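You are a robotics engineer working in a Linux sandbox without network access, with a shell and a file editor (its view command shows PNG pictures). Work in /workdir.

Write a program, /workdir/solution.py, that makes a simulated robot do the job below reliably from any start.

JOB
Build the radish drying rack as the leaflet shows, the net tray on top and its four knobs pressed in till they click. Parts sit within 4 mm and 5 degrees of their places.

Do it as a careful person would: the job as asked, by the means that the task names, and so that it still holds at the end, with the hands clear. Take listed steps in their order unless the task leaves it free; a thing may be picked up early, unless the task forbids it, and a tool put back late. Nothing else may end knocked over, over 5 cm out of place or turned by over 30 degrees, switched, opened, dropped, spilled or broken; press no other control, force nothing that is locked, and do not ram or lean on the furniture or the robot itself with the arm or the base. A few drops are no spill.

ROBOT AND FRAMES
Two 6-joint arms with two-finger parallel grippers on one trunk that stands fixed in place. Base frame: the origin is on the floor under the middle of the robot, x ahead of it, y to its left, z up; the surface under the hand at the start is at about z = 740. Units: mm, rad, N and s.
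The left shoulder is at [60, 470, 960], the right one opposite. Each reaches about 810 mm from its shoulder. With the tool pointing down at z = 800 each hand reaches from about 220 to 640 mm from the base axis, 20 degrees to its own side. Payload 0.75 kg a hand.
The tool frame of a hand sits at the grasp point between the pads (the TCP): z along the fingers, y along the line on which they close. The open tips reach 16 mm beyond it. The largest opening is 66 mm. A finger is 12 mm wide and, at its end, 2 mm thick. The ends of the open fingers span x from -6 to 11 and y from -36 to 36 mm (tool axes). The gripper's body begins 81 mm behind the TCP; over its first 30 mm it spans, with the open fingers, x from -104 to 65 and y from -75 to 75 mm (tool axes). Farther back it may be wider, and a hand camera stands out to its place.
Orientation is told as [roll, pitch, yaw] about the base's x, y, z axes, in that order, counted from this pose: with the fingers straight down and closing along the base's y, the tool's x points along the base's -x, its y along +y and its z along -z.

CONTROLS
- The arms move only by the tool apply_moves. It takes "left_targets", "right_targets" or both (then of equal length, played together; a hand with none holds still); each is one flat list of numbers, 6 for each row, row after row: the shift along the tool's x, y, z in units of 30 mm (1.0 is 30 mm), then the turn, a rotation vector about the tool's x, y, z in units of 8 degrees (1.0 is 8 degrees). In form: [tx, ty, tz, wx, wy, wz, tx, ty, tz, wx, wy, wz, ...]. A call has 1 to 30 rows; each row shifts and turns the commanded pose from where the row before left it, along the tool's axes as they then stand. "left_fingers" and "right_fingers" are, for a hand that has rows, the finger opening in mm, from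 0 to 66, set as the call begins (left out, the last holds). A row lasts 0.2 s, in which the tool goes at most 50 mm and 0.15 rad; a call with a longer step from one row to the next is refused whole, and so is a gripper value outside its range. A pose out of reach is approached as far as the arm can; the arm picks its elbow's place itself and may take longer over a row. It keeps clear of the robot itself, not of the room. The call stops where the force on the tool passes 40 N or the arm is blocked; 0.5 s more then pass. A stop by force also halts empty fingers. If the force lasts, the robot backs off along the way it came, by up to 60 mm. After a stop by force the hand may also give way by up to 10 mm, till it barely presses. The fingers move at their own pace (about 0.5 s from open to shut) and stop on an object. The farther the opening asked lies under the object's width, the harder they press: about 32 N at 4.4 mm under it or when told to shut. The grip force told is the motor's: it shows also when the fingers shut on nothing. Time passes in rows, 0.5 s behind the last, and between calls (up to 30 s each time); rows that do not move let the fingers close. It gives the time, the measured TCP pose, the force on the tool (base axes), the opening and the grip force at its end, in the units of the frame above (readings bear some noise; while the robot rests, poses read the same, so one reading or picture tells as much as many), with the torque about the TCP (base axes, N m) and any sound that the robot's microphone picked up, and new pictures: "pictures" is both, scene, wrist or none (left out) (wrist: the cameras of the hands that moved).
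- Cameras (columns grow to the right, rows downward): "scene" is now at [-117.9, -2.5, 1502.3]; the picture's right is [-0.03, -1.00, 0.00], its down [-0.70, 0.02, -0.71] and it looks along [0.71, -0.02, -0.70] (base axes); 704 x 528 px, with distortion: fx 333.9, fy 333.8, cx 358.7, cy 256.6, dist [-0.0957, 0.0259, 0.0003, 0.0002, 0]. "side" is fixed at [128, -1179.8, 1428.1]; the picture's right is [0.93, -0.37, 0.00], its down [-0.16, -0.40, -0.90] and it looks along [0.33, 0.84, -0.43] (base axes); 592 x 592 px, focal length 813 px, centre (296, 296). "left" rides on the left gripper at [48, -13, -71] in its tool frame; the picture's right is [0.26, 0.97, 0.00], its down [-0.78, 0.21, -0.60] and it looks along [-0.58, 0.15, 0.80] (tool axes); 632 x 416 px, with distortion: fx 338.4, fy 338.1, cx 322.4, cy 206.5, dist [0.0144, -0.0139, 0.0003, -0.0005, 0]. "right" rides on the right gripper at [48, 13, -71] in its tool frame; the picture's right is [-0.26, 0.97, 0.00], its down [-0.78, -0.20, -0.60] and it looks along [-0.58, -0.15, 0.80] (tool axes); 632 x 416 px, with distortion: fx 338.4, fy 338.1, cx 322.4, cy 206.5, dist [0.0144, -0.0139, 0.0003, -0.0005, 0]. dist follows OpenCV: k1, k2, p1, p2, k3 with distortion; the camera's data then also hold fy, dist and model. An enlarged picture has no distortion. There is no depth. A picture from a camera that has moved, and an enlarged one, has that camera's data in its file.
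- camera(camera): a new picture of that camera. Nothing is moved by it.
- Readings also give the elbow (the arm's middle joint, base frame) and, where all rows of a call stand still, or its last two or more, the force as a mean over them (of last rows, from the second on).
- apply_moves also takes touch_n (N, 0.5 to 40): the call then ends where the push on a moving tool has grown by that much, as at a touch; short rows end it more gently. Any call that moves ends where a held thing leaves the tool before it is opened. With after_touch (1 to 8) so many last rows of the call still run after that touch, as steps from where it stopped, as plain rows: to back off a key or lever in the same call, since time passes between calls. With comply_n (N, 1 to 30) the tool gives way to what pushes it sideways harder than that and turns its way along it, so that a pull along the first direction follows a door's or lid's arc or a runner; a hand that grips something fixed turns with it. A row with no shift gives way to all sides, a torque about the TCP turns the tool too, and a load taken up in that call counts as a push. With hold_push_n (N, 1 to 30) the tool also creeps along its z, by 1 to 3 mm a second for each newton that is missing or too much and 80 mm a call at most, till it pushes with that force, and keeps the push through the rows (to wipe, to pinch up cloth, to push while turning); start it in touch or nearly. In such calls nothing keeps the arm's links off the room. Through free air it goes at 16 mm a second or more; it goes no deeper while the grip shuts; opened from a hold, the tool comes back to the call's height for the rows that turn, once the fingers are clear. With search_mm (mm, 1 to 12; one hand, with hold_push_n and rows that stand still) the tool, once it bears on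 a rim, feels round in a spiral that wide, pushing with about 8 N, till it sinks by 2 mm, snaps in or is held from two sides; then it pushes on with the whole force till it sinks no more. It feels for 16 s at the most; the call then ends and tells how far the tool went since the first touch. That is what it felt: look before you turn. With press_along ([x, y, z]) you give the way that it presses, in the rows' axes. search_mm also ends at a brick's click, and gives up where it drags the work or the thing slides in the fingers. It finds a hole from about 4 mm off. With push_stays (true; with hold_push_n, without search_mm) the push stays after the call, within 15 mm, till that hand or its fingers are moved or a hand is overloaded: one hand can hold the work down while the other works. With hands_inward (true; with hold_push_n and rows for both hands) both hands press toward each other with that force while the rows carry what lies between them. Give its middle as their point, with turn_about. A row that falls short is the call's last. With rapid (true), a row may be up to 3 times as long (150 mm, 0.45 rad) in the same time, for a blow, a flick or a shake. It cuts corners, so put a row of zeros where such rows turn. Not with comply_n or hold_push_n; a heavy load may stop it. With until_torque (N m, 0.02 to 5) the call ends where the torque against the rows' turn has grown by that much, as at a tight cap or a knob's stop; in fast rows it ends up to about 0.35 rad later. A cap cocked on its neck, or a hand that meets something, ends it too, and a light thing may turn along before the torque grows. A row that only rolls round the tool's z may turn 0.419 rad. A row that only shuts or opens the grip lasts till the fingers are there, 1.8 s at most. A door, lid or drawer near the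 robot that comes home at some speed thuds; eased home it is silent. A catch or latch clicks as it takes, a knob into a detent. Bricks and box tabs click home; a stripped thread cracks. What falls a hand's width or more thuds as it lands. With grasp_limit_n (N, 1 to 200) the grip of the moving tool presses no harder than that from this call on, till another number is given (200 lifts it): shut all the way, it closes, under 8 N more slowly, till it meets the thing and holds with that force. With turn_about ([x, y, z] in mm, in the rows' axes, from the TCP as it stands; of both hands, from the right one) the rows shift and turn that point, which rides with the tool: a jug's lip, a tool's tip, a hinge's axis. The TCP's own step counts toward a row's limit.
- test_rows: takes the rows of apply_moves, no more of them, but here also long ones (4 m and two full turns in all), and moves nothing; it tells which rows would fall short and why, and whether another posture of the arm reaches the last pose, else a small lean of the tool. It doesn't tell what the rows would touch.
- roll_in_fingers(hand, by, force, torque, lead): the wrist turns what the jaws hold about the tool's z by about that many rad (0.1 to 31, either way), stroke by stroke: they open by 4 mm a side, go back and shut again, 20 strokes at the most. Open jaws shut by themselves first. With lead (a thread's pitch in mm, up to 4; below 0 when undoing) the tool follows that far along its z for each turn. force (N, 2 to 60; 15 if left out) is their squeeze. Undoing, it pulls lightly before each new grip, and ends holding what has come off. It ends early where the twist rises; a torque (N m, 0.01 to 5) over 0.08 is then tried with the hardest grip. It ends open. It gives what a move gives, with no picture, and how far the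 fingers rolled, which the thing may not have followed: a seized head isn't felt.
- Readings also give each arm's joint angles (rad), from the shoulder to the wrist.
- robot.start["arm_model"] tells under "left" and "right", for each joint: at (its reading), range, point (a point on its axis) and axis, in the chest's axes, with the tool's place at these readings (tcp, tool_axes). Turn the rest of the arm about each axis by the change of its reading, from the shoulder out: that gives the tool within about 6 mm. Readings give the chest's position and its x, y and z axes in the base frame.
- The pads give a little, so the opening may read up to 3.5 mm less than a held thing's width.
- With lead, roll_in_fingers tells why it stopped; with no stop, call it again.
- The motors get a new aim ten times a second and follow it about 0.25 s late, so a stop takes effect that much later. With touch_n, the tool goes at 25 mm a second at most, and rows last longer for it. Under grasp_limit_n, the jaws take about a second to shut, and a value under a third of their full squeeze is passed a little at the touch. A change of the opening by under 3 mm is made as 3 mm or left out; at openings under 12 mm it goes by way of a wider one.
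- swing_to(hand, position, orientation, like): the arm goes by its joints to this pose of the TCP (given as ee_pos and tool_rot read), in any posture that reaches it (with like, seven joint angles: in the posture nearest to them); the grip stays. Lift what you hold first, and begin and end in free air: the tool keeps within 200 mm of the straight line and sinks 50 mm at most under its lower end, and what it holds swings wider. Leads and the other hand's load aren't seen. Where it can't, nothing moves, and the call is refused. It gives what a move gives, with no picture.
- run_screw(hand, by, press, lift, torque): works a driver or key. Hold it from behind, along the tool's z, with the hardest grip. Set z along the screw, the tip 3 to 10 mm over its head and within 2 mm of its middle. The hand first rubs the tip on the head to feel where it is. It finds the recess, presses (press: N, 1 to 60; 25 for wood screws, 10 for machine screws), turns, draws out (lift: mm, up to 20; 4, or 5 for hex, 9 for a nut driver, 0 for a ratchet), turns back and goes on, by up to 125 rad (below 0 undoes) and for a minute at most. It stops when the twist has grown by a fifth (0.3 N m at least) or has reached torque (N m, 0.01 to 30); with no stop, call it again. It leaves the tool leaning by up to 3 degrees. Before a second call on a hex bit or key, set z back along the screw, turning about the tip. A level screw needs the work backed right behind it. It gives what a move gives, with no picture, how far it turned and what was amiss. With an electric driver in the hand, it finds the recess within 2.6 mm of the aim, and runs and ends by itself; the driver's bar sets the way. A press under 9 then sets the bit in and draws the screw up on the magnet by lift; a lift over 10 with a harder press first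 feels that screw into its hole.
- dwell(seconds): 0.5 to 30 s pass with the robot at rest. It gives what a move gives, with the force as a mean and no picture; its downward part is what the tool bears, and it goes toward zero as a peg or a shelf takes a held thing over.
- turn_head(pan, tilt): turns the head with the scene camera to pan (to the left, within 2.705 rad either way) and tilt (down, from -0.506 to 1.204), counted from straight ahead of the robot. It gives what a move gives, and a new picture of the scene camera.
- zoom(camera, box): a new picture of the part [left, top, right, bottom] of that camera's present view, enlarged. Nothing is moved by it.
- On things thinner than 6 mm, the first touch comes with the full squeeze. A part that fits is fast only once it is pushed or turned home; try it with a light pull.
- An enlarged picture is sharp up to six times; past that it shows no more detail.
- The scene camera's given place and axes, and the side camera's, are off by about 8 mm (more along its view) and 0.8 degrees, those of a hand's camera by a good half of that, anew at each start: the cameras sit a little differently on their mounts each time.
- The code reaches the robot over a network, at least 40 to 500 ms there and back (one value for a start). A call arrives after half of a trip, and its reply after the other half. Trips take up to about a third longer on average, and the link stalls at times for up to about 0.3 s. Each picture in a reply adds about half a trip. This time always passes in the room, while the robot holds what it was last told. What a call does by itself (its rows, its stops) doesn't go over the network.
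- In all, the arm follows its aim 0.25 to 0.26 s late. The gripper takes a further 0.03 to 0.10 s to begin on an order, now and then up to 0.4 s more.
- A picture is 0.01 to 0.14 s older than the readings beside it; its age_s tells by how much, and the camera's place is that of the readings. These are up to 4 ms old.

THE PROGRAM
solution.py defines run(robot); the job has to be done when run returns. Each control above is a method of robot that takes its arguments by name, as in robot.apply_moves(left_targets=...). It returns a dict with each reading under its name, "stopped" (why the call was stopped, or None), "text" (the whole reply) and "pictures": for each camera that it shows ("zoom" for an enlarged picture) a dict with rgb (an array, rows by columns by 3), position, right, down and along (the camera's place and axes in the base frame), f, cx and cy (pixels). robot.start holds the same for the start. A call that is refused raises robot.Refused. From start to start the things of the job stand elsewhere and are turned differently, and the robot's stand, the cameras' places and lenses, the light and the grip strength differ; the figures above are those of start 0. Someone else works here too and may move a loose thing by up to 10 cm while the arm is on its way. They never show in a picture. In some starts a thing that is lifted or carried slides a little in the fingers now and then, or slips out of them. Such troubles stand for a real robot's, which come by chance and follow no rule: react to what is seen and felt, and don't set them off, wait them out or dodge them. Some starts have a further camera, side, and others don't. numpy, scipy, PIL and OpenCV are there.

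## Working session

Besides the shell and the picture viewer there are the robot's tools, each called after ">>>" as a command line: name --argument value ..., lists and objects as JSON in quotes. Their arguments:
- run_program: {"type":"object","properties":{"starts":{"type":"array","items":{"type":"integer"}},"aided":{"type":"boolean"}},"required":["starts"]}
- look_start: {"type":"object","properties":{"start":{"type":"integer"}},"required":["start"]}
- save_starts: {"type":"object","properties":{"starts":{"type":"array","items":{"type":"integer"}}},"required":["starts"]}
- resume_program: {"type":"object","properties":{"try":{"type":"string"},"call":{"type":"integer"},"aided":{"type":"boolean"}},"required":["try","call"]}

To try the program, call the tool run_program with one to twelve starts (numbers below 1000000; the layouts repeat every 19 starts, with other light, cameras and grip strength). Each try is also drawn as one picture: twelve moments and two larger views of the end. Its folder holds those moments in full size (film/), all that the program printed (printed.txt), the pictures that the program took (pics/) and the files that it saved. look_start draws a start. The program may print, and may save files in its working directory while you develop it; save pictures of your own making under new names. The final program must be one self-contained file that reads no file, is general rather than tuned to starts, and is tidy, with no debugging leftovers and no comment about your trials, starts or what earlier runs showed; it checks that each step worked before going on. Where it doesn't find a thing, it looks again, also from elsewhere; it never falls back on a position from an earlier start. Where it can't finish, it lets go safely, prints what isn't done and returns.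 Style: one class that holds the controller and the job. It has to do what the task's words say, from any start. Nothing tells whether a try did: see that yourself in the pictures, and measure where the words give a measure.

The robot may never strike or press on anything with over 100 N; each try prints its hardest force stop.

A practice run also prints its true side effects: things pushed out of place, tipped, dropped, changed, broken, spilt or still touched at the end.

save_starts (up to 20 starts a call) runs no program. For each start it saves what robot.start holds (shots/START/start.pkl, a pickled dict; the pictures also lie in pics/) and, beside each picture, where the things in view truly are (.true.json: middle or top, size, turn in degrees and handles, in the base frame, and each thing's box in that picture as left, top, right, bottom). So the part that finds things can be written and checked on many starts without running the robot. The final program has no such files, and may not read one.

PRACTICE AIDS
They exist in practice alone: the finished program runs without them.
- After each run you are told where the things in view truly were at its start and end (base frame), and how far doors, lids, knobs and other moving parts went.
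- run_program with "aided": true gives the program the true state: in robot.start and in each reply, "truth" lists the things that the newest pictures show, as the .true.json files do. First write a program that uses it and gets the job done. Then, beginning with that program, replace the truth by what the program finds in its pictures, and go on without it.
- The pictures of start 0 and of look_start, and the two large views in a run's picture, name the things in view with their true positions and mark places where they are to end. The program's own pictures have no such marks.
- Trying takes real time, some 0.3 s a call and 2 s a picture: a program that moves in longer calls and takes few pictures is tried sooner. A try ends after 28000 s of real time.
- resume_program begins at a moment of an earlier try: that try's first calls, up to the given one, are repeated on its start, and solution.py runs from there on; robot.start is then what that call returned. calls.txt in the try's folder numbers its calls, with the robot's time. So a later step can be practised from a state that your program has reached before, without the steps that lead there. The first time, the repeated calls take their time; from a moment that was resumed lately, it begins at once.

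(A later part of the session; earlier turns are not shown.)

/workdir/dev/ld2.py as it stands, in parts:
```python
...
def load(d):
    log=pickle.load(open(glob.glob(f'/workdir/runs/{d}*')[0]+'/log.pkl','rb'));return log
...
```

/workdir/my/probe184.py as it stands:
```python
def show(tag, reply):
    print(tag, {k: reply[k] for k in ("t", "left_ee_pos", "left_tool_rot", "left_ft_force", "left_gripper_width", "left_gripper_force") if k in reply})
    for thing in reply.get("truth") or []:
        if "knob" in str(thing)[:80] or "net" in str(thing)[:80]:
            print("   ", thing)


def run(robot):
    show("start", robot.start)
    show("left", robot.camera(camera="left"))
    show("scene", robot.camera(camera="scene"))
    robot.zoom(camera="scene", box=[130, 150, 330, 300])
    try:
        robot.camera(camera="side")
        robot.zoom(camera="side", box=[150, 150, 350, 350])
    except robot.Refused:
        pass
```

```bash
cd /workdir; cp solution.py my/probe184.py; cp my/final_v2.py solution.py; md5sum solution.py my/final_v2.py; ls runs/094_start184 runs/094_start184/pics | tail -30
```

```text
925a69ede572372a43cb4bdca3c1bde1  solution.py
925a69ede572372a43cb4bdca3c1bde1  my/final_v2.py
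runs/094_start184:
calls.txt
film
film.png
pics
printed.txt
solution.py

runs/094_start184/pics:
849_left.json
849_left.png
850_scene.json
850_scene.png
851_zoom.json
851_zoom.png
852_side.json
852_side.png
853_zoom.json
853_zoom.png
```

```bash
cd /workdir; python - <<'E'
import cv2,numpy as np
a=cv2.imread('runs/093_start184/pics/834_left.png'); b=cv2.imread('runs/094_start184/pics/849_left.png')
c=cv2.resize(cv2.imread('runs/094_start184/pics/851_zoom.png'),(632,474)); d=cv2.resize(cv2.imread('runs/094_start184/pics/853_zoom.png'),(632,632))[:474]
cv2.imwrite('/tmp/p184.png',np.vstack([np.hstack([a,b]),np.hstack([c,d])]))
E
```

```text
(no output)
```

View /tmp/p184.png

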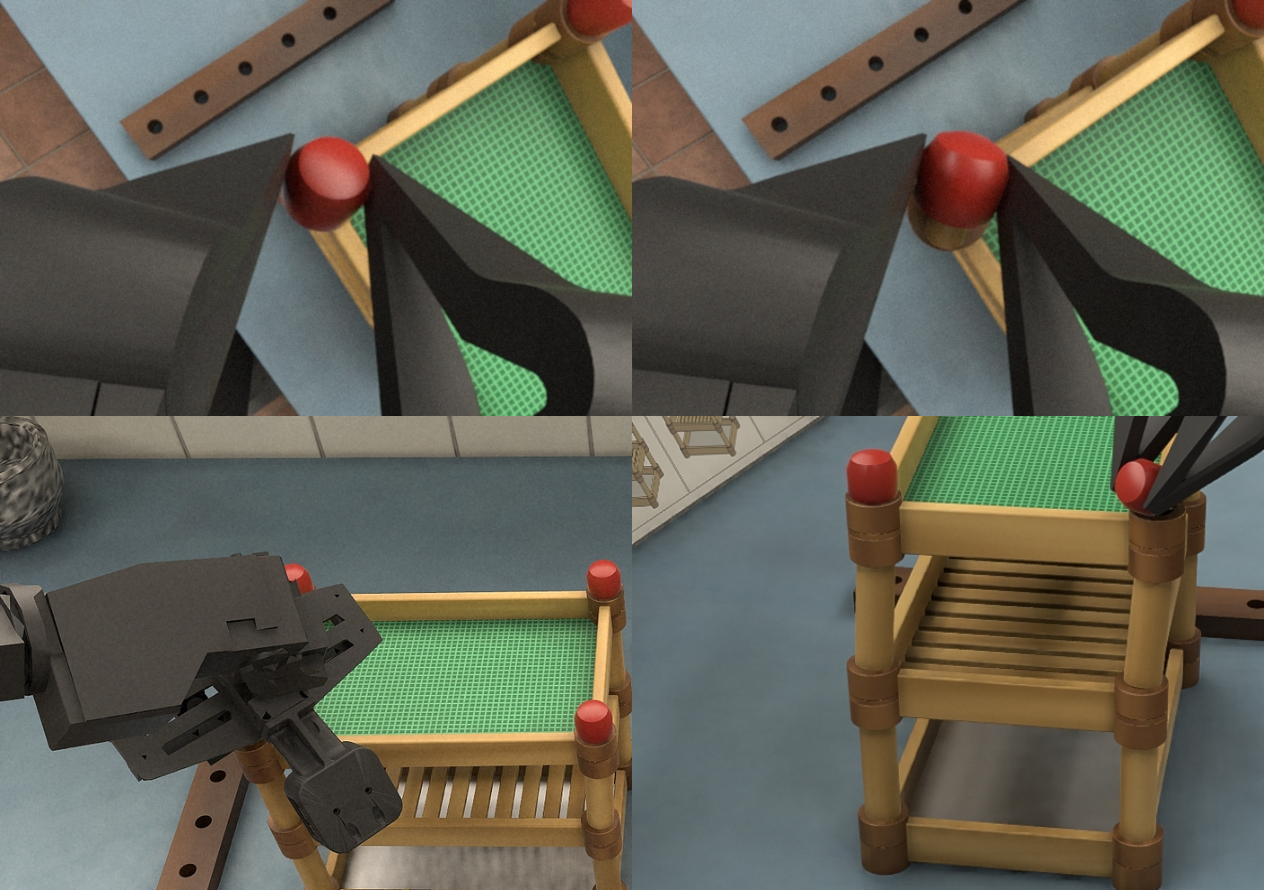

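```bash
cd /workdir; cat src/c_vision.py; grep -n -i "knob" src/b_shapes.py src/d_parts.py | cut -c1-200
```

```text
# ---------------------------------------------------------------- pictures

TINT = np.array([[1 / 6, 1 / 6, 1 / 6], [1, -1, 0], [0, 1, -1]], np.float32)


def tint(rgb):
    """Log brightness and two log colour ratios: steps in these hardly depend on the light."""
    return np.log(np.asarray(rgb, np.float32) + 8) @ TINT.T


def make_view(picture, camera):
    """A picture without distortion, with its lens, taken from the node camera."""
    f, cx, cy = picture["f"], picture["cx"] - 0.5, picture["cy"] - 0.5
    rgb = np.ascontiguousarray(picture["rgb"])
    lens = np.array([[f, 0, cx], [0, f, cy], [0, 0, 1]])
    if picture.get("dist") is not None:
        raw = np.array([[f, 0, cx], [0, picture.get("fy", f), cy], [0, 0, 1]])
        rgb = cv2.undistort(rgb, raw, np.asarray(picture["dist"], float), None, lens)
    rgb = cv2.GaussianBlur(rgb.astype(np.float32), (0, 0), 0.6)
    return SimpleNamespace(rgb=rgb, f=f, centre=np.array([cx, cy]), camera=camera,
                           size=np.array(rgb.shape[1::-1]))


def stitch(tiles):
    """One picture from enlarged pictures of the same camera."""
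    f = max(tile["f"] for tile in tiles)
    spans = [(np.array([(0, 0), tile["rgb"].shape[1::-1]]) - (tile["cx"], tile["cy"])) * f / tile["f"]
             for tile in tiles]
    low, high = np.min(spans, (0, 1)), np.max(spans, (0, 1))
    size = (high - low).astype(int)
    rgb = np.zeros((size[1], size[0], 3), np.uint8)
    for tile, (corner, _) in zip(tiles, spans):
        scale = f / tile["f"]
        warp = np.c_[scale * np.eye(2), corner - low + (scale - 1) / 2]
        cv2.warpAffine(np.ascontiguousarray(tile["rgb"]), warp, tuple(size), rgb, borderMode=cv2.BORDER_TRANSPARENT)
    return {"rgb": rgb, "f": f, "cx": -low[0], "cy": -low[1]}


def camera_pose(picture):
    axes = np.column_stack([picture["right"], picture["down"], picture["along"]])
    return pose(picture["position"], Rotation.from_matrix(axes).as_matrix())


def project(view, points):
    """Pixels of points in the base frame; what lies behind the camera falls far outside."""
    local = carry(inverse(world(view.camera)), points)
    pixels = view.centre + view.f * local[..., :2] / np.maximum(local[..., 2:], 1e-3)
    return np.where(local[..., 2:] > 5, pixels, -1e4)


def sight_rays(view, pixels):
    local = np.c_[(pixels - view.centre) / view.f, np.ones(len(pixels))]
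    return unit(local @ world(view.camera)[:3, :3].T)


def inside(view, pixels, margin=3):
    return np.all((pixels > margin) & (pixels < view.size - 1 - margin), axis=-1)


def sample(image, pixels):
    """Values of an image at a two-dimensional array of pixels."""
    return cv2.remap(image, pixels.astype(np.float32), None, cv2.INTER_LINEAR,
                     borderMode=cv2.BORDER_REPLICATE)


def visible_edges(view, things, wanted, pitch=6):
    """For each wanted thing, the edge points that should show in a view and the step across each."""
    eye = place_of(view.camera)
    found = []
    for thing in wanted:
        T = world(thing)
        points, tangents = outline(thing.shape, carry(inverse(T), eye), pitch / view.f)
        pixels = project(view, carry(T, points))
        keep = inside(view, pixels)
        if keep.any():
            along = unit(project(view, carry(T, (points + 0.1 * tangents)[keep])) - pixels[keep])
            found.append((thing, points[keep], pixels[keep], along[:, ::-1] * (1, -1),
                          np.linalg.norm(carry(T, points[keep]) - eye, axis=1)))
    if not found:
        return []
    pixels, across, distance = (np.concatenate([f[k] for f in found]) for k in (2, 3, 4))
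    clear = cast(things, eye, sight_rays(view, pixels))[0] > distance - 1.0
    rays = sight_rays(view, np.concatenate([pixels[clear] + k * across[clear] for k in (-1.6, 1.6, -0.4, 0.4)]))
    reach, material, normal, owner = cast(things, eye, rays)
    material[(owner < 0) & (np.abs(eye + reach[:, None] * rays)[:, :2].max(1) > 900)] = ROOM
    looks = tint(COLOURS[material] * (0.62 + 0.38 * normal[:, 2:].clip(0, 1))).reshape(4, -1, 3)
    steps = np.zeros((len(pixels), 3), np.float32)
    step = looks[1] - looks[0]
    alone = np.linalg.norm(looks[3] - looks[2] - step, axis=1) < 0.1 + 0.25 * np.linalg.norm(step, axis=1)
    plain = (material.reshape(4, -1)[0] == BAMBOO) & (material.reshape(4, -1)[1] == BAMBOO)
    steps[clear] = step * (alone & ~plain)[:, None]
    groups, first = [], 0
    for thing, points, _, normals, _ in found:
        step = steps[first:first + len(points)]
        first += len(points)
        keep = np.linalg.norm(step, axis=1) > 0.16
        trust = np.ones_like(step)  # where the colours differ clearly, brightness counts little
        trust[:, 0] = np.interp(np.linalg.norm(step[:, 1:], axis=1), (0.25, 0.45), (1, 0.2))
        if keep.any():
            groups.append(SimpleNamespace(view=view, thing=thing, points=points[keep], across=normals[keep],
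                                          step=(step * trust)[keep], trust=trust[keep, None]))
    return groups


def edge_pixels(group):
    return project(group.view, carry(world(group.thing), group.points))


def find_edges(group, reach):
    """Looks across each edge for its step, up to reach pixels off; sets where, and how surely."""
    pixels, count = edge_pixels(group), len(group.points)
    offsets = np.arange(-reach - 3, reach + 4)
    along = group.across[:, None, ::-1] * (1, -1)
    line = pixels[:, None] + offsets[:, None] * group.across[:, None]
    profile = sum(sample(group.view.rgb, line + k * along) for k in (-1.5, 0, 1.5)) / 3
    looks, size = tint(profile), np.linalg.norm(group.step, axis=1)[:, None]
    change = group.trust * (looks[:, 4:] + looks[:, 3:-1] - looks[:, 1:-3] - looks[:, :-4]) / 2
    match = np.einsum("nsc,nc->ns", change, group.step) / size
    score = match * (match / np.maximum(np.linalg.norm(change, axis=2), 1e-6)).clip(0) ** 2 / size
    peak = (score[:, 1:-1] >= score[:, :-2]) & (score[:, 1:-1] >= score[:, 2:])
    score = np.minimum(score[:, 1:-1] * peak, 0.7) / 0.7
    best = (score * (1 - 0.5 * np.abs(offsets[3:-3]) / (reach + 1))).argmax(1)
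    every = np.arange(count)
    window = profile[every[:, None], best[:, None] + np.arange(7)]
    slope = np.einsum("nsc,nc->ns", np.diff(window, axis=1), window[:, 5] - window[:, 1])
    slope = (slope - 0.3 * slope[:, 1:5].max(1, keepdims=True)).clip(0) * (0, 1, 1, 1, 1, 0)
    offset = offsets[best + 3] + slope @ (np.arange(6) - 2.5) / np.maximum(slope.sum(1), 1e-6)
    group.found = pixels + offset[:, None] * group.across
    group.weight = np.where(score[every, best] > 0.25, score[every, best], 0) * inside(group.view, group.found)


def edge_motion(group, nodes):
    """How the edge pixels move with a small twist of each node: points x 2 x 6 per node."""
    camera = world(group.view.camera)
    points = carry(world(group.thing), group.points)
    x, y, z = carry(inverse(camera), points).T
    lens = np.stack([np.c_[1 / z, 0 * z, -x / z ** 2], np.c_[0 * z, 1 / z, -y / z ** 2]], 1)
    lens = group.view.f * lens @ camera[:3, :3].T
    motion = np.zeros((len(points), 2, 6 * len(nodes)))
    for k, node in enumerate(nodes):
        sign = (node in lineage(group.thing)) - (node in lineage(group.view.camera))
        if sign:
            T = world(node)
            shift = sign * lens @ T[:3, :3]
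            motion[:, :, 6 * k:6 * k + 3] = shift
            motion[:, :, 6 * k + 3:6 * k + 6] = np.cross(carry(inverse(T), points)[:, None], shift)
    return motion


def edge_gaps(group):
    return np.einsum("nc,nc->n", group.found - edge_pixels(group), group.across)


def likely_steps(groups, nodes, sigma, count=3):
    """Searches the nodes' doubt for the twists that lay the most edges on steps in the pictures."""
    skip = max(1, sum(len(g.points) for g in groups) // 250)
    motion = np.concatenate([edge_motion(g, nodes)[::skip] for g in groups]) * sigma
    _, strength, ways = np.linalg.svd(motion.reshape(-1, len(sigma)), full_matrices=False)
    strength = strength[:3] / np.sqrt(len(motion))
    if strength[0] < 2:
        return [np.zeros(len(sigma))]
    cell = max(2.5, (np.prod(np.maximum(5 * strength, 2.5)) / 6000) ** (1 / 3))
    axes = [np.arange(-int(2.6 * s / cell), int(2.6 * s / cell) + 1) * cell / max(s, 1e-6) for s in strength]
    grid = np.array(list(itertools.product(*axes)))
    grid = grid[np.linalg.norm(grid, axis=1) < 3.0]
    shifts = np.einsum("nck,gk->ngc", motion @ ways[:3].T, grid)
    score, first, blurred = np.zeros(len(grid)), 0, {}
    for g in groups:
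        if id(g.view) not in blurred:
            blurred[id(g.view)] = tint(cv2.GaussianBlur(g.view.rgb, (0, 0), cell / 2.5))
        pixels, step, across = edge_pixels(g)[::skip], g.step[::skip], g.across[::skip, None]
        at = pixels[:, None] + shifts[first:first + len(pixels)]
        first += len(pixels)
        looks = blurred[id(g.view)]
        change = g.trust[::skip] * (sample(looks, at + cell * across) - sample(looks, at - cell * across))
        size = np.linalg.norm(step, axis=1)[:, None]
        match = np.einsum("ngc,nc->ng", change, step) / size
        score += ((match / np.maximum(0.6 * size, np.linalg.norm(change, axis=2))).clip(0) ** 2).sum(0)
    score *= 1 - 0.02 * (grid ** 2).sum(1)
    steps = []
    while len(steps) < count and score.max() > 0:
        best = score.argmax()
        steps.append(grid[best] @ ways[:3] * sigma)
        apart = np.linalg.norm((grid - grid[best]) * strength, axis=1) > 3 * cell
        score = score * apart * (score > 0.75 * score[best])
    return steps or [np.zeros(len(sigma))]


def refine(groups, nodes, priors, sigma, reaches):
    """Draws the nodes' poses onto the edges found, with ever shorter reach."""
    information = np.eye(len(sigma))
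    for reach in reaches:
        for group in groups:
            find_edges(group, reach)
        slopes = np.concatenate([np.einsum("nck,nc->nk", edge_motion(g, nodes), g.across) for g in groups])
        slopes *= sigma
        sure = np.concatenate([g.weight for g in groups])
        gaps = np.concatenate([edge_gaps(g) for g in groups])
        off = np.concatenate([untwist(inverse(prior) @ n.T) for n, prior in zip(nodes, priors)]) / sigma
        step = np.zeros(len(sigma))
        for scale in (0.6, 0.4, 0.3, 0.3):
            weight = sure / (1 + ((gaps - slopes @ step) / (scale * reach)) ** 2) ** 2 / (1 + reach / 2) ** 2
            information = slopes.T @ (weight[:, None] * slopes) + np.eye(len(sigma))
            step = np.linalg.solve(information, slopes.T @ (weight * gaps) - off)
        for k, node in enumerate(nodes):
            node.T = node.T @ twist((step * sigma)[6 * k:6 * k + 6])
    return np.sqrt(np.diag(np.linalg.inv(information))) * sigma


def agreement(groups, things=None, within=1.3):
    """The share of these things' (or all) edge points that lie on edges found, and their number."""
    good = [(g.weight > 0) & (np.abs(edge_gaps(g)) < within) for g in groups if things is None or g.thing in things]
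    good = np.concatenate(good + [np.zeros(0, bool)])
    return (good.mean() if len(good) else 0.0), len(good)


def fit(views, things, free, wanted=None, search=True):
    """Moves the free nodes, pairs of node and spread, till the wanted things lie on the pictures.

    Gives the edges with what was found for them, and the doubt that is left for each node.
    """
    nodes, sigma = [node for node, _ in free], np.concatenate([s for _, s in free])
    priors = [node.T for node in nodes]

    def edges(pitch):
        return [g for v in views for g in visible_edges(v, things, things if wanted is None else wanted, pitch)]

    groups = edges(10)
    if not groups:
        return [], sigma.reshape(-1, 6)
    results = []
    for step in likely_steps(groups, nodes, sigma) if search else [0 * sigma]:
        for k, node in enumerate(nodes):
            node.T = priors[k] @ twist(step[6 * k:6 * k + 6])
        refine(groups, nodes, priors, sigma, (10, 7, 4, 3))
        results.append((agreement(groups)[0], [node.T for node in nodes]))
    for node, T in zip(nodes, max(results, key=lambda result: result[0])[1]):
        node.T = T
    groups = edges(6)
    if not groups:
        return [], sigma.reshape(-1, 6)
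    return groups, refine(groups, nodes, priors, sigma, (5, 3, 2, 2)).reshape(-1, 6)


src/d_parts.py:6:POST_RADIUS, KNOB_RADIUS, KNOB_HEAD = 9.47, 11.65, 19.15
src/d_parts.py:11:COUNTS = {"post": 8, "knob": 4, "board": 2} | dict.fromkeys(TRAYS, 1)
src/d_parts.py:12:WIDTHS = {"post": 2 * POST_RADIUS, "knob": 2 * KNOB_RADIUS} | dict.fromkeys(TRAYS, 8.0)
src/d_parts.py:13:MIDDLES = {"post": POST_BODY / 2 * UP, "knob": 7.0 * UP}
src/d_parts.py:14:ON_PEG = pose((1.8, 0, 0.7), about_y(-0.44))  # takes a knob from lying level to resting on its rim and its peg
src/d_parts.py:15:WEIGHTS = {"post": 0.15, "knob": 0.1} | dict.fromkeys(TRAYS, 2.0)  # N; the table bears the rest of the drip tray
src/d_parts.py:36:def knob_shape():
src/d_parts.py:37:    head = [(5.9, 0), (10.9, 0), (KNOB_RADIUS, 3.6), (KNOB_RADIUS, 14.15), (9.05, KNOB_HEAD), (0, KNOB_HEAD)]
src/d_parts.py:59:SHAPES.update({"post": post_shape(), "knob": knob_shape(), "board": board_shape()})
src/d_parts.py:66:    """A part; trays and boards have their origin underneath, posts and knobs above the lower peg."""
src/d_parts.py:90:    return "knob" if tray.kind == TRAYS[-1] else "post"
src/d_parts.py:103:    """The pose of a post or knob that lies with its top toward heading."""
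src/d_parts.py:124:    """The post or knob in a tray's corner, or None."""
```

```bash
cd /workdir; sed -n 1,60p src/h_job.py; sed -n 176,192p src/h_job.py; sed -n 254,271p src/h_job.py; sed -n 679,707p src/h_job.py; sed -n 1,70p src/e_arms.py; cat build.py; cat dev/dbg.py | head -90; ls dev my | tr '\n' ' '
```

```text
# ---------------------------------------------------------------- the job

STEPS = [("drip tray", "drip tray"), ("lower posts", "post"), ("slatted tray", "slatted tray"),
         ("upper posts", "post"), ("net tray", "net tray"), ("knobs", "knob")]  # name, kind of part
PATIENCE = 8  # troubles without a part being added
WORKTOP = [(x, y, TABLE_Z) for x in (190, 800) for y in (-760, 760)] + [(600, 0, 1000)]
SITES = [pose((x, y, TABLE_Z), about_z(turn)) for x in range(440, 561, 20) for y in range(-260, 261, 15)
         for turn in np.radians(np.arange(0, 180, 15))]
LOOKOUTS = [(520, 330, -1.4), (330, 200, -0.3), (330, 420, 0.3), (560, 260, -0.7)]  # x, y, heading on the left side
TRAY_LOOKOUTS = [(20, 190, 0, 0, 0), (-110, 150, 0, 28, 0), (-20, 170, 0, 15, 80), (0, 190, 0, 30, 160),
                 (-20, 170, 0, 15, -80), (-40, 170, 1.3, 25, 0), (-40, 170, -1.3, 25, 0)]  # ahead, up, turn, tilt, roll
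RESISTANCE = 6.5  # N; a larger upward force tells that the hand or its load rests on something
TOUCH = 3.6  # N; on the way down, so much more than the load's weight tells that it has met something
CAUTION = np.array([0.08, 0.08, 0.02])
LEAD = 0.4  # a hand that meets resistance strays outward, so it aims this much short
PLAYS = {"post": 1.3, "knob": 2.0} | dict.fromkeys(TRAYS, 1.5)  # mm and degrees; further out of line, a part jams
UPRIGHT = 1.05  # degrees; a post that is let go leaning more may jump out of its socket
FRESH_HOLD = spread(2, 2)  # how well it is known where a part lies in the fingers that have just shut on it
SAME_GRASP = spread(12, 8)
FULL_GRIP, PAD_GIVE = 200, 3.5
GRIPS = dict.fromkeys(WIDTHS, FULL_GRIP) | {"knob": 8}  # N; squeezed hard, a knob that slips shoots off like a pip
SLID_OUT = 5.0  # a lying part that has slid so far toward the fingertips is barely held
KNOB_PROUD = 2.3  # a knob that has not clicked stands this much above its seat


class RackBuilder:
    """Drives both arms and builds the rack. A step that goes wrong raises RuntimeError."""

    def __init__(self, robot):
        self.robot = robot
        self.arms = [make_arm("left"), make_arm("right")]
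        self.head, self.head_picture = frame(np.eye(4)), None
        self.lens = frame(np.eye(4), self.head)
        self.things, self.fence, self.table = [], np.zeros((0, 3)), None
        self.awkward, self.missed, self.clicked, self.snapped = [], [], set(), False
        self.site, self.surveyed, self.calibrated = None, False, False
        self.undoing, self.undone = False, False
        self.step, self.setbacks = 0, 0
        self.read(robot.start)
        for arm in self.arms:
            arm.aim = arm.q.copy()

    # ------------------------------------------------------------ moving

    def read(self, reply):
        """Takes in the readings of a reply, and what was heard: a knob's click, or something that fell."""
        heard = str(reply.get("heard", ""))
        self.snapped |= "snap" in heard
        self.surveyed &= "thud" not in heard
        for arm in self.arms:
            turn = Rotation.from_euler("xyz", reply[f"{arm.name}_tool_rot"]).as_matrix() @ TOOL_DOWN
            arm.q = backward(pose(reply[f"{arm.name}_ee_pos"] - arm.shoulder, turn))
            arm.width = reply[f"{arm.name}_gripper_width"]
            arm.force = np.array(reply.get(f"{arm.name}_mean force", reply[f"{arm.name}_ft_force"]))
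            arm.hand.T = hand_pose(arm, arm.q)
            for side, finger in zip((-1, 1), arm.fingers):
                finger.T = pose((0, side * arm.width / 2, 0))

    def send(self, arm, aims, opening=None, **options):
        """Takes the commanded pose through these joint aims."""
    # ------------------------------------------------------------ seeing

    def hand_view(self, arm):
        return make_view(self.send(arm, [arm.aim], pictures="wrist")["pictures"][arm.name], arm.camera)

    def head_view(self, points, lens):
        """A sharp view of the region round the points, put together from enlarged pictures."""
        picture = self.head_picture
        local = carry(inverse(self.head.T), points)
        pixels = picture["f"] * local[:, :2] / local[:, 2:] + (picture["cx"], picture["cy"])
        (left, top), (right, bottom) = np.clip([pixels.min(0) - 6, pixels.max(0) + 6], 0, picture["rgb"].shape[1::-1])
        cuts = np.linspace(left, right, int(0.7 * (right - left) / (bottom - top)) + 2)
        boxes = [(max(left, a - 4), top, min(right, b + 4), bottom) for a, b in zip(cuts, cuts[1:])]
        tiles = [self.robot.zoom(camera="scene", box=[int(v) for v in box])["pictures"]["zoom"] for box in boxes]
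        return make_view(stitch(tiles), lens)

    def turn_head(self, pan):
    def calibrate_camera(self, arm, views):
        """Finds where the camera sits on the hand from the open fingers, which are all that these views share."""
        shared = np.median([view.rgb for view in views], axis=0)
        darkest = np.percentile(shared, 20, axis=(0, 1)).astype(shared.dtype)  # hides the shading within the fingers
        view = SimpleNamespace(**vars(views[0]) | {"rgb": np.maximum(shared, darkest)})
        before, results = arm.camera.T, []
        for roll in np.radians((0, -1.5, 1.5)):
            for depth in range(-15, 16, 3):
                arm.camera.T = twist(np.array(MOUNTS[arm.name])) @ pose(depth * UP, about_z(roll))
                for doubt in (spread((3, 3, 2), 0.4), spread(1, 0.3)):
                    groups, _ = fit([view], arm.fingers, [(arm.camera, doubt)])
                results.append((agreement(groups)[0], arm.camera.T))
            if max(share for share, _ in results) > 0.96:
                break
        arm.camera.T = max(results, key=lambda result: result[0])[1]
        arm.sightings = [(q, T @ before @ inverse(arm.camera.T), doubt) for q, T, doubt in arm.sightings]

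    def calibrate_arm(self, arm, tray):
    def lay_aside(self, thing, goals, later, cost):
        """Leaves a thing where it can be taken to a goal at less than this cost, among the later things."""
        now, then = self.points(thing), obstacles([other for other in later if other is not thing], self.fence)
        ways = self.ways_to_take(thing, makeshift=True)
        for seat, T in self.free_places(thing, later):
            plan = best_move(ways, world(frame(T, seat)), now)
            onward = takings(self.arms, part(thing.kind, T, seat), then) if plan.cost < np.inf else []
            if any(best_move(onward, goal, then).cost < cost for goal in goals):
                self.move(plan, seat, T)
                return True
        return False

    def put_back(self, arm):
        """Leaves a hand's load out of the way: a post in a board, a tray where it was, or else on a free spot."""
        thing, points = arm.held, self.points(arm.held)
        places = [(seat, T) for seat, T in self.free_places(thing, []) if seat is None or self.setbacks <= PATIENCE]
        if thing.kind not in TRAYS:
            lying = [set_down(thing.kind, pose(spot) @ spin @ pose(turn=world(thing)[:3, :3]))
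                     for spot in self.free_spots(thing, []) for spin in SPINS[::3]]
            places += [(None, shifted(T, drop * UP)) for drop in (0, 10, 20, 40) for T in lying]
        elif gap_around(thing.origin, points) > 3:
            places.insert(0, (None, thing.origin))
        for seat, goal in places:
            if best_leaving(arm, thing.kind, thing.T, world(frame(goal, seat)), points)[0] < np.inf:
                self.surveyed = False
                return self.leave(arm, seat, goal)
        raise RuntimeError(f"there is no place to put the {thing.kind} down")

    def clear_site(self):
# ---------------------------------------------------------------- arms and hands

UPPER_ARM, UPPER_BEND, FOREARM, HAND_LENGTH = 305.86, 0.196, 300.0, 199.8
JOINT_LOW = np.array([-1.9, -1.5, 0.6, -2.6, 0.22, -2.98])
JOINT_HIGH = np.array([1.9, 1.22, 2.95, 2.6, 2.12, 2.98])
FRICTION = np.array([1.5, 4.5, 6.0, 2.0, 2.0, 2.0]) / 1000  # how far an aim runs ahead of its joint, unloaded
STIFFNESS = np.array([230, 230, 230, 45, 45, 45]) * 1e3  # N mm per rad
LINK_WEIGHTS = np.array([10.9, 11.0, 5.15])  # N, as if at the elbow, the wrist and the TCP
EASY_LOAD = 13.2e3  # N mm; with an eighth more the shoulder can no longer lift
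SHIFT_GRID = np.array(list(itertools.product(range(-4, 5), repeat=3)), float)
ERROR_SPREAD = np.r_[np.full(6, 0.05), spread(12, 1.2), spread(1, 0.3)]
MOUNTS = {"left": (48, -12.7, -70, -0.544, -0.4181, 1.2642),
          "right": (48, 12.7, -70, -0.4479, -0.5822, 1.7592)}
HAND_BODY = [block((-28, 28), (-75, 75), (-115, -78), DARK), block((-112, 0), (-32, 32), (-160, -86), DARK),
             hull([(x, y, z) for x, z in ((25, -70), (57, -66), (66, -78), (25, -115)) for y in (-26, 26)], DARK),
             block((-38, 38), (-45, 45), (-225, -110), DARK)]


def finger_shape(side):
    blade = [(x, y, 16.2) for x in (-1.55, 8.36) for y in (0, 2)]
    blade += [(x, y, -39.7) for x, y in ((21.1, 5.46), (19.67, 26.3), (-21.43, 5.46), (-20.43, 26.3))]
    knuckle = [(x, y, z) for y in (5.5, 30)
               for x, z in ((19.6, -36.7), (28.6, -45.7), (32.6, -53.7), (29.6, -65), (-22.4, -39.7), (-30.4, -65))]
    return shape([], [hull(np.multiply(blade, (1, side, 1)), DARK)], [hull(np.multiply(knuckle, (1, side, 1)), DARK)])


def make_arm(name):
    """An arm: its joints as read (q) and as commanded (aim), its errors, and the nodes of its hand."""
    side = 1 if name == "left" else -1
    hand = frame(np.eye(4))
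    return SimpleNamespace(
        name=name, side=side, shoulder=np.array([60.0, 470 * side, 960]), hand=hand, held=None, fumbled=False,
        q=None, aim=None, way=np.zeros(6), sag=np.zeros(6), width=66.0, force=np.zeros(3),
        errors=np.zeros(18), slack=np.eye(4), sightings=[], camera=frame(twist(np.array(MOUNTS[name])), hand),
        body=frame(np.eye(4), hand, shape(hidden=HAND_BODY), kind="hand"),
        fingers=[frame(np.eye(4), hand, finger_shape(s), kind="finger") for s in (-1, 1)])


def elbow_and_wrist(q):
    """Their places, seen from the shoulder."""
    upper, fore = q[1] + UPPER_BEND, q[1] + q[2]
    elbow = UPPER_ARM * np.array([np.sin(upper), 0, np.cos(upper)])
    return np.array([elbow, elbow + FOREARM * np.array([np.sin(fore), 0, np.cos(fore)])]) @ about_z(q[0]).T


def forward(q):
    """The tool's pose, seen from the shoulder."""
    R = about_z(q[0]) @ about_y(q[1] + q[2]) @ about_z(q[3]) @ about_y(q[4]) @ about_z(q[5])
    return pose(elbow_and_wrist(q)[1] + HAND_LENGTH * R[:, 2], R)


def backward(T):
    """The joints for a tool pose seen from the shoulder, elbow up; None if it lies too far."""
    wrist = T[:3, 3] - HAND_LENGTH * T[:3, 2]
    out, span = np.hypot(*wrist[:2]), np.linalg.norm(wrist)
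    cosine = (UPPER_ARM ** 2 + span ** 2 - FOREARM ** 2) / (2 * UPPER_ARM * span)
    if cosine > 1:
        return None
    upper = np.arctan2(out, wrist[2]) - np.arccos(cosine)
    fore = np.arctan2(out - UPPER_ARM * np.sin(upper), wrist[2] - UPPER_ARM * np.cos(upper))
    M = (about_z(bearing(wrist)) @ about_y(fore)).T @ T[:3, :3]
    return np.array([bearing(wrist), upper - UPPER_BEND, fore - upper + UPPER_BEND, np.arctan2(M[1, 2], M[0, 2]),
                     np.arccos(np.clip(M[2, 2], -1, 1)), np.arctan2(M[2, 1], -M[2, 0])])


def shifted_aim(aim, by):
    """The joint aim for a commanded pose that is shifted without a turn."""
    found = backward(shifted(forward(aim), by))
    if found is None:
        raise RuntimeError("an arm cannot reach")
import sys,glob
parts=sorted(glob.glob('/workdir/src/*.py'))
s=''.join(open(p).read() for p in parts)
for extra in sys.argv[1:]: s+='\n\n'+open(f'/workdir/dev/{extra}.py').read()
open('/workdir/solution.py','w').write(s.rstrip('\n')+'\n')
compile(s,'solution.py','exec');print(len(s.splitlines()),'lines')
import pickle,time,traceback
np.set_printoptions(precision=1,suppress=True,linewidth=200)
def deg(x): return np.round(np.r_[x[:3],np.degrees(x[3:])],2)
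class Log:
    def __init__(s,robot): s.robot=robot;s.log=[('start',{},robot.start)];s.start=robot.start;s.Refused=robot.Refused;s.truth=robot.start.get('truth');s.t=0
    def __getattr__(s,n):
        def f(**k):
            r=getattr(s.robot,n)(**k);s.log.append((n,k,r))
            if r.get('truth'): s.truth=r['truth']
            s.t=r.get('t',s.t)
            return r
        return f
    def save(s): pickle.dump(s.log,open('log.pkl','wb'))
LOG=open('dbg.txt','w')
def say(*a,**k):
    print(*a,*[f'{n}={np.round(v,2) if not isinstance(v,str) else v}' for n,v in k.items()],file=LOG,flush=True)
def draw(view,groups,scale=1.5):
    im=cv2.resize(view.rgb.clip(0,255).astype(np.uint8),None,fx=scale,fy=scale,interpolation=cv2.INTER_CUBIC)
    for g in groups:
        if g.view is not view: continue
        ok=(g.weight>0)&(np.abs(edge_gaps(g))<1.3) if hasattr(g,'weight') else np.ones(len(g.points),bool)
        for p,o in zip(edge_pixels(g),ok):
            cv2.circle(im,tuple(int(x) for x in np.round(((p+.5)*scale-.5)*16)),14,(0,255,0) if o else (255,0,255),-1,cv2.LINE_AA,4)
    return im
def _note(self,tag,view=None,groups=(),**k):
    n=len(self.robot.log)-1
    say(f'[{n} {self.robot.t:.0f}s] {tag}',**k)
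    if view is not None: cv2.imwrite(f'fit_{n:03d}_{tag.replace(" ","_")}.jpg',draw(view,groups)[...,::-1])
RackBuilder.note=_note
dev: base.py c1.py c2.py cfg5.py cfg6.py d1.py d2.py d3.py d4.py dbg.py drop.py e1.py e2.py e3.py e4.py e5.py e6.py e7.py e8.py h172.py hist.py j1.py j2.py j3.py j4.py jl.py ld.py ld2.py lib.py raw.py rawlib.py relook.py replay.py res.py snap.py sub.py t1.py t2.py t3.py t4.py t5.py t6.py t7.py t8.py u1.py vis.py w.py x1.py x2.py  my: a.png a1.py a165.png a167.png a2.py a3.py a4.py a5.py a6.py a7.py a8.py ag.py ag2.py b.png c.png c1.py c1.txt c2.txt calls.py col.py dip.py ed1.py ed2.py ed3.py err2.pkl final_v1.py final_v2.py fingers.pkl g.png g1.py g2.py g3.py i1.py i2.py j1.py k1.py kfit.py l1.py l2.py l3.py l4.py l5.py l6.py l7.py l8.py lay.py leans.pkl m.png m.py m1.py mk.py mont0.png mont1.png mount2.pkl n1.py n2.py n3.py n4.py p1.py p2.py p3.py p4.py p5.py plan_0.png plan_1.png plan_10.png plan_11.png plan_12.png plan_13.png plan_14.png plan_15.png plan_16.png plan_17.png plan_18.png plan_2.png plan_3.png plan_4.png plan_5.png plan_6.png plan_7.png plan_8.png plan_9.png postures.pkl probe184.py q1.py r1.py r10.py r11.py r12.py r13.py r1a.txt r1b.txt r2.py r3.py r3_a.txt r4.py r5.py r5_post.txt r6.py r7.py r8.py r9.py rel.pkl s1.py s2.py s3.py s4.py sl.py state_010_start2_137.pkl state_016_start2_25.pkl state_172.pkl sv_021_start1.jpg sv_021_start3.jpg t1.py t2.py t3.py t4.py t5.py t6.py t7.py tmp v.png v1.py views2.pkl w1.py w2.py w3.py z1.py z2.py 
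```

```bash
cd /workdir; cat dev/sub.py; sed -n 36,42p src/d_parts.py; sed -n 60,75p src/d_parts.py; grep -n "def attach" -A6 src/a_geometry.py; grep -n "def spread" -A4 src/a_geometry.py; cat dev/w.py | head -70
cat > my/sw0.py <<'E'
# pictures of run 093 that show a knob in the hand above the rack
import glob,json,os,cv2,numpy as np,pickle
out=[]
for d in sorted(glob.glob('/workdir/runs/093_start*')):
    fs=sorted((int(os.path.basename(f).split('_')[0]),f) for f in glob.glob(d+'/pics/*_left.png')+glob.glob(d+'/pics/*_right.png'))
    for n,f in fs:
        j=json.load(open(f[:-4]+'.json'))
        if j['position'][2]<930: continue
        im=cv2.imread(f).astype(int)[110:260,250:400]
        red=(im[...,2]>1.9*im[...,1]+8)&(im[...,2]>1.9*im[...,0]+8)
        if red.sum()>4200: out.append((os.path.basename(d),n,f,int(red.sum())))
pickle.dump(out,open('/tmp/held.pkl','wb'));print(len(out))
E
python my/sw0.py
```

```text
def sub(f,a,b):
    f='/workdir/'+f;s=open(f).read();assert s.count(a)==1,(f,a,s.count(a));open(f,'w').write(s.replace(a,b))
def knob_shape():
    head = [(5.9, 0), (10.9, 0), (KNOB_RADIUS, 3.6), (KNOB_RADIUS, 14.15), (9.05, KNOB_HEAD), (0, KNOB_HEAD)]
    return shape(lathe(LOWER_PEG + [(r, z, RED) for r, z in head]))


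def board_shape():
    holes = [band for x, _, z in HOLES for band in lathe([(6.43, z + 0.05, HOLE), (0, z + 0.05, HOLE)], x)]
SKINS = {kind: skin(form) for kind, form in SHAPES.items()}
SKINS["board"] = np.r_[SKINS["board"], [(x, y, 16) for x in range(-135, 136, 9) for y in (-14, -7, 0, 7, 14)]]
BOXES = {kind: block(*zip(form.low, form.high), DARK) for kind, form in SHAPES.items()}


def part(kind, T, parent=None):
    """A part; trays and boards have their origin underneath, posts and knobs above the lower peg."""
    return frame(T, parent, SHAPES[kind], kind=kind)


def of_kind(things, *kinds):
    return [thing for thing in things if thing.kind in kinds]


def skins(things):
    return np.concatenate([np.zeros((0, 3))] + [carry(world(thing), SKINS[thing.kind]) for thing in things])
100:def attach(node, parent):
101-    """Hangs a node on another parent without moving it."""
102-    T = world(node)
103-    node.parent, node.T = parent, T if parent is None else inverse(world(parent)) @ T
104-
105-
73:def spread(shift, turn):
74-    """Six standard deviations from millimetres and degrees (one number or three each)."""
75-    return np.r_[np.ones(3) * shift, np.radians(np.ones(3) * turn)] + 1e-6
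76-
77-
_fit=fit;LAST={}
def fit(views,things,free,wanted=None,search=True):
    g,l=_fit(views,things,free,wanted,search);LAST.update(views=views,groups=g,left=l);return g,l
def _n(s): return f'[{len(s.robot.log)-1} {s.robot.t:.0f}s]'
def _pic(s,tag):
    for k,v in enumerate(LAST.get('views',[])):
        cv2.imwrite(f'fit_{len(s.robot.log)-1:04d}_{tag.replace(" ","_")}{k or ""}.jpg',draw(v,LAST['groups'],1.5 if v.size[0]<800 else 1)[...,::-1],[1,80])
def _r(v): return ' '.join(f'{x:.1f}' for x in v)
class X(RackBuilder):
    def advance(s):
        try: return super().advance()
        except Exception as e:
            tb=traceback.extract_tb(e.__traceback__)
            say(_n(s),'!!!',e,'<','<'.join(f.name for f in tb[::-1][:7]));s.errs=getattr(s,'errs',[])+[f'{len(s.robot.log)-1}:{e}'];raise
    def read(s,r):
        super().read(r)
        if r.get('heard') and hasattr(s.robot,'log'): say(_n(s),'HEARD',r['heard'])
    def survey(s):
        try: super().survey()
        finally:
            say(_n(s),'survey',str({k:s.missing(k) for k in COUNTS if s.missing(k)}),'; '.join(f'{t.kind} {place_of(t)[0]:.0f},{place_of(t)[1]:.0f},{place_of(t)[2]-740:.0f}' for t in s.things if t.parent is None),'built',len(family(s.things,of_kind(s.things,TRAYS[0])[0])) if s.things else 0)
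    def calibrate_arm(s,arm,tray):
        super().calibrate_arm(arm,tray)
        res=[deg(untwist(inverse(modelled_pose(arm,q,arm.errors))@T)) for q,T,_ in arm.sightings]
        say(_n(s),'calibrated',arm.name,len(res),'res',_r(np.abs(res).max(0)) if res else '','err',_r(np.degrees(arm.errors[:6])),'|',_r(deg(arm.errors[6:12])))
    def check_hold(s,arm,view):
        t=arm.held;h=t.T
        try: return super().check_hold(arm,view)
        finally:
            if not getattr(s,'_in',0): say(_n(s),'  hold',arm.name[0],_r(deg(untwist(t.T@inverse(h)))),f'a={agreement(LAST["groups"])[0]:.2f}/{agreement(LAST["groups"])[1]}');_pic(s,'hold')
            s._h=f' hold {_r(deg(untwist(t.T@inverse(h))))} a={agreement(LAST["groups"])[0]:.2f}/{agreement(LAST["groups"])[1]}'
    def look(s,arm,target,play=1.0):
        H=arm.hand.T;W=world(target) if target else None;s._h='';K=arm.held
        s._in=1
        try: return super().look(arm,target,play)
        finally:
            s._in=0
            g=LAST['groups'];rel=''
            if target:
                d=carry(inverse(arm.hand.T),place_of(target))-carry(inverse(H),W[:3,3])
                rel=f'{target.kind} rel {_r(arm.hand.T[:3,:3]@d)} moved {_r(place_of(target)-W[:3,3])} a={agreement(g,[target])[0]:.2f}/{agreement(g,[target])[1]} all={agreement(g)[0]:.2f}/{agreement(g)[1]}'
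            if K and K.kind=='knob' and arm.held: s._h+=f' w={arm.width:.1f} tilt {angle_between(world(K)[:3,2],UP):.0f} '+s.truly(K).split('sway')[0]
            say(_n(s),'  look',arm.name[0],rel,s._h);_pic(s,target.kind if target else 'hold')
    def move(s,plan,seat,goal):
        if plan.cost<np.inf: say(_n(s),'MOVE',plan.thing.kind,_r(place_of(plan.thing)),'->',_r(world(frame(goal,seat))[:3,3]),plan.arm.name,f'cost {plan.cost:.1f} tilt-in-hand {angle_between(plan.hold[:3,2],-UP):.0f}')
        super().move(plan,seat,goal)
    def set_base(s,b):
        say(_n(s),'BASE',_r(place_of(b)),f'{np.degrees(bearing(b.T[:,0])):.0f}')
        try: super().set_base(b)
        finally: say(_n(s),'  site',_r(s.site[:3,3]),f'{np.degrees(bearing(s.site[:,0])):.0f}','got',_r(place_of(b)),f'{np.degrees(bearing(world(b)[:,0])):.0f}')
    def put_back(s,arm):
        say(_n(s),'PUT BACK',arm.held.kind);super().put_back(arm)
    def lift(s,arm,point,by):
        n=len(s.robot.log);p=carry(arm.hand.T,point);super().lift(arm,point,by)
        say(_n(s),f'    lift n={len(s.robot.log)-n}',_r(carry(arm.hand.T,point)-p),'F',_r(arm.force))
    def set_fingers(s,arm,o,*a):
        super().set_fingers(arm,o,*a)
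        if not o: say(_n(s),'  grip',f'{arm.width:.1f}')
    def settle(s,arm,point,goal,*a):
        n=len(s.robot.log);r=super().settle(arm,point,goal,*a)
        say(_n(s),f'    settle z={goal[2]-740:.1f} n={len(s.robot.log)-n} off',_r(carry(arm.hand.T,point)-goal),'F',_r(arm.force));return r
    def glide(s,arm,point,goal,heights,slant):
        n=len(s.robot.log);e0=carry(arm.hand.T,point)-goal;r=super().glide(arm,point,goal,heights,slant)
        say(_n(s),f'    glide n={len(s.robot.log)-n} from',_r(e0),'to',_r(r),'F',_r(arm.force));return r
    def truly(s,thing):
        if not s.robot.truth: return ''
        p=carry(world(thing),(29 if thing.kind=='post' else 4 if thing.kind=='knob' else 16)*UP)
        c=[t for t in s.robot.truth if thing.kind in t['name']]
        if not c: return ''
        t=min(c,key=lambda t:np.linalg.norm(t['centre']-p))
94
```

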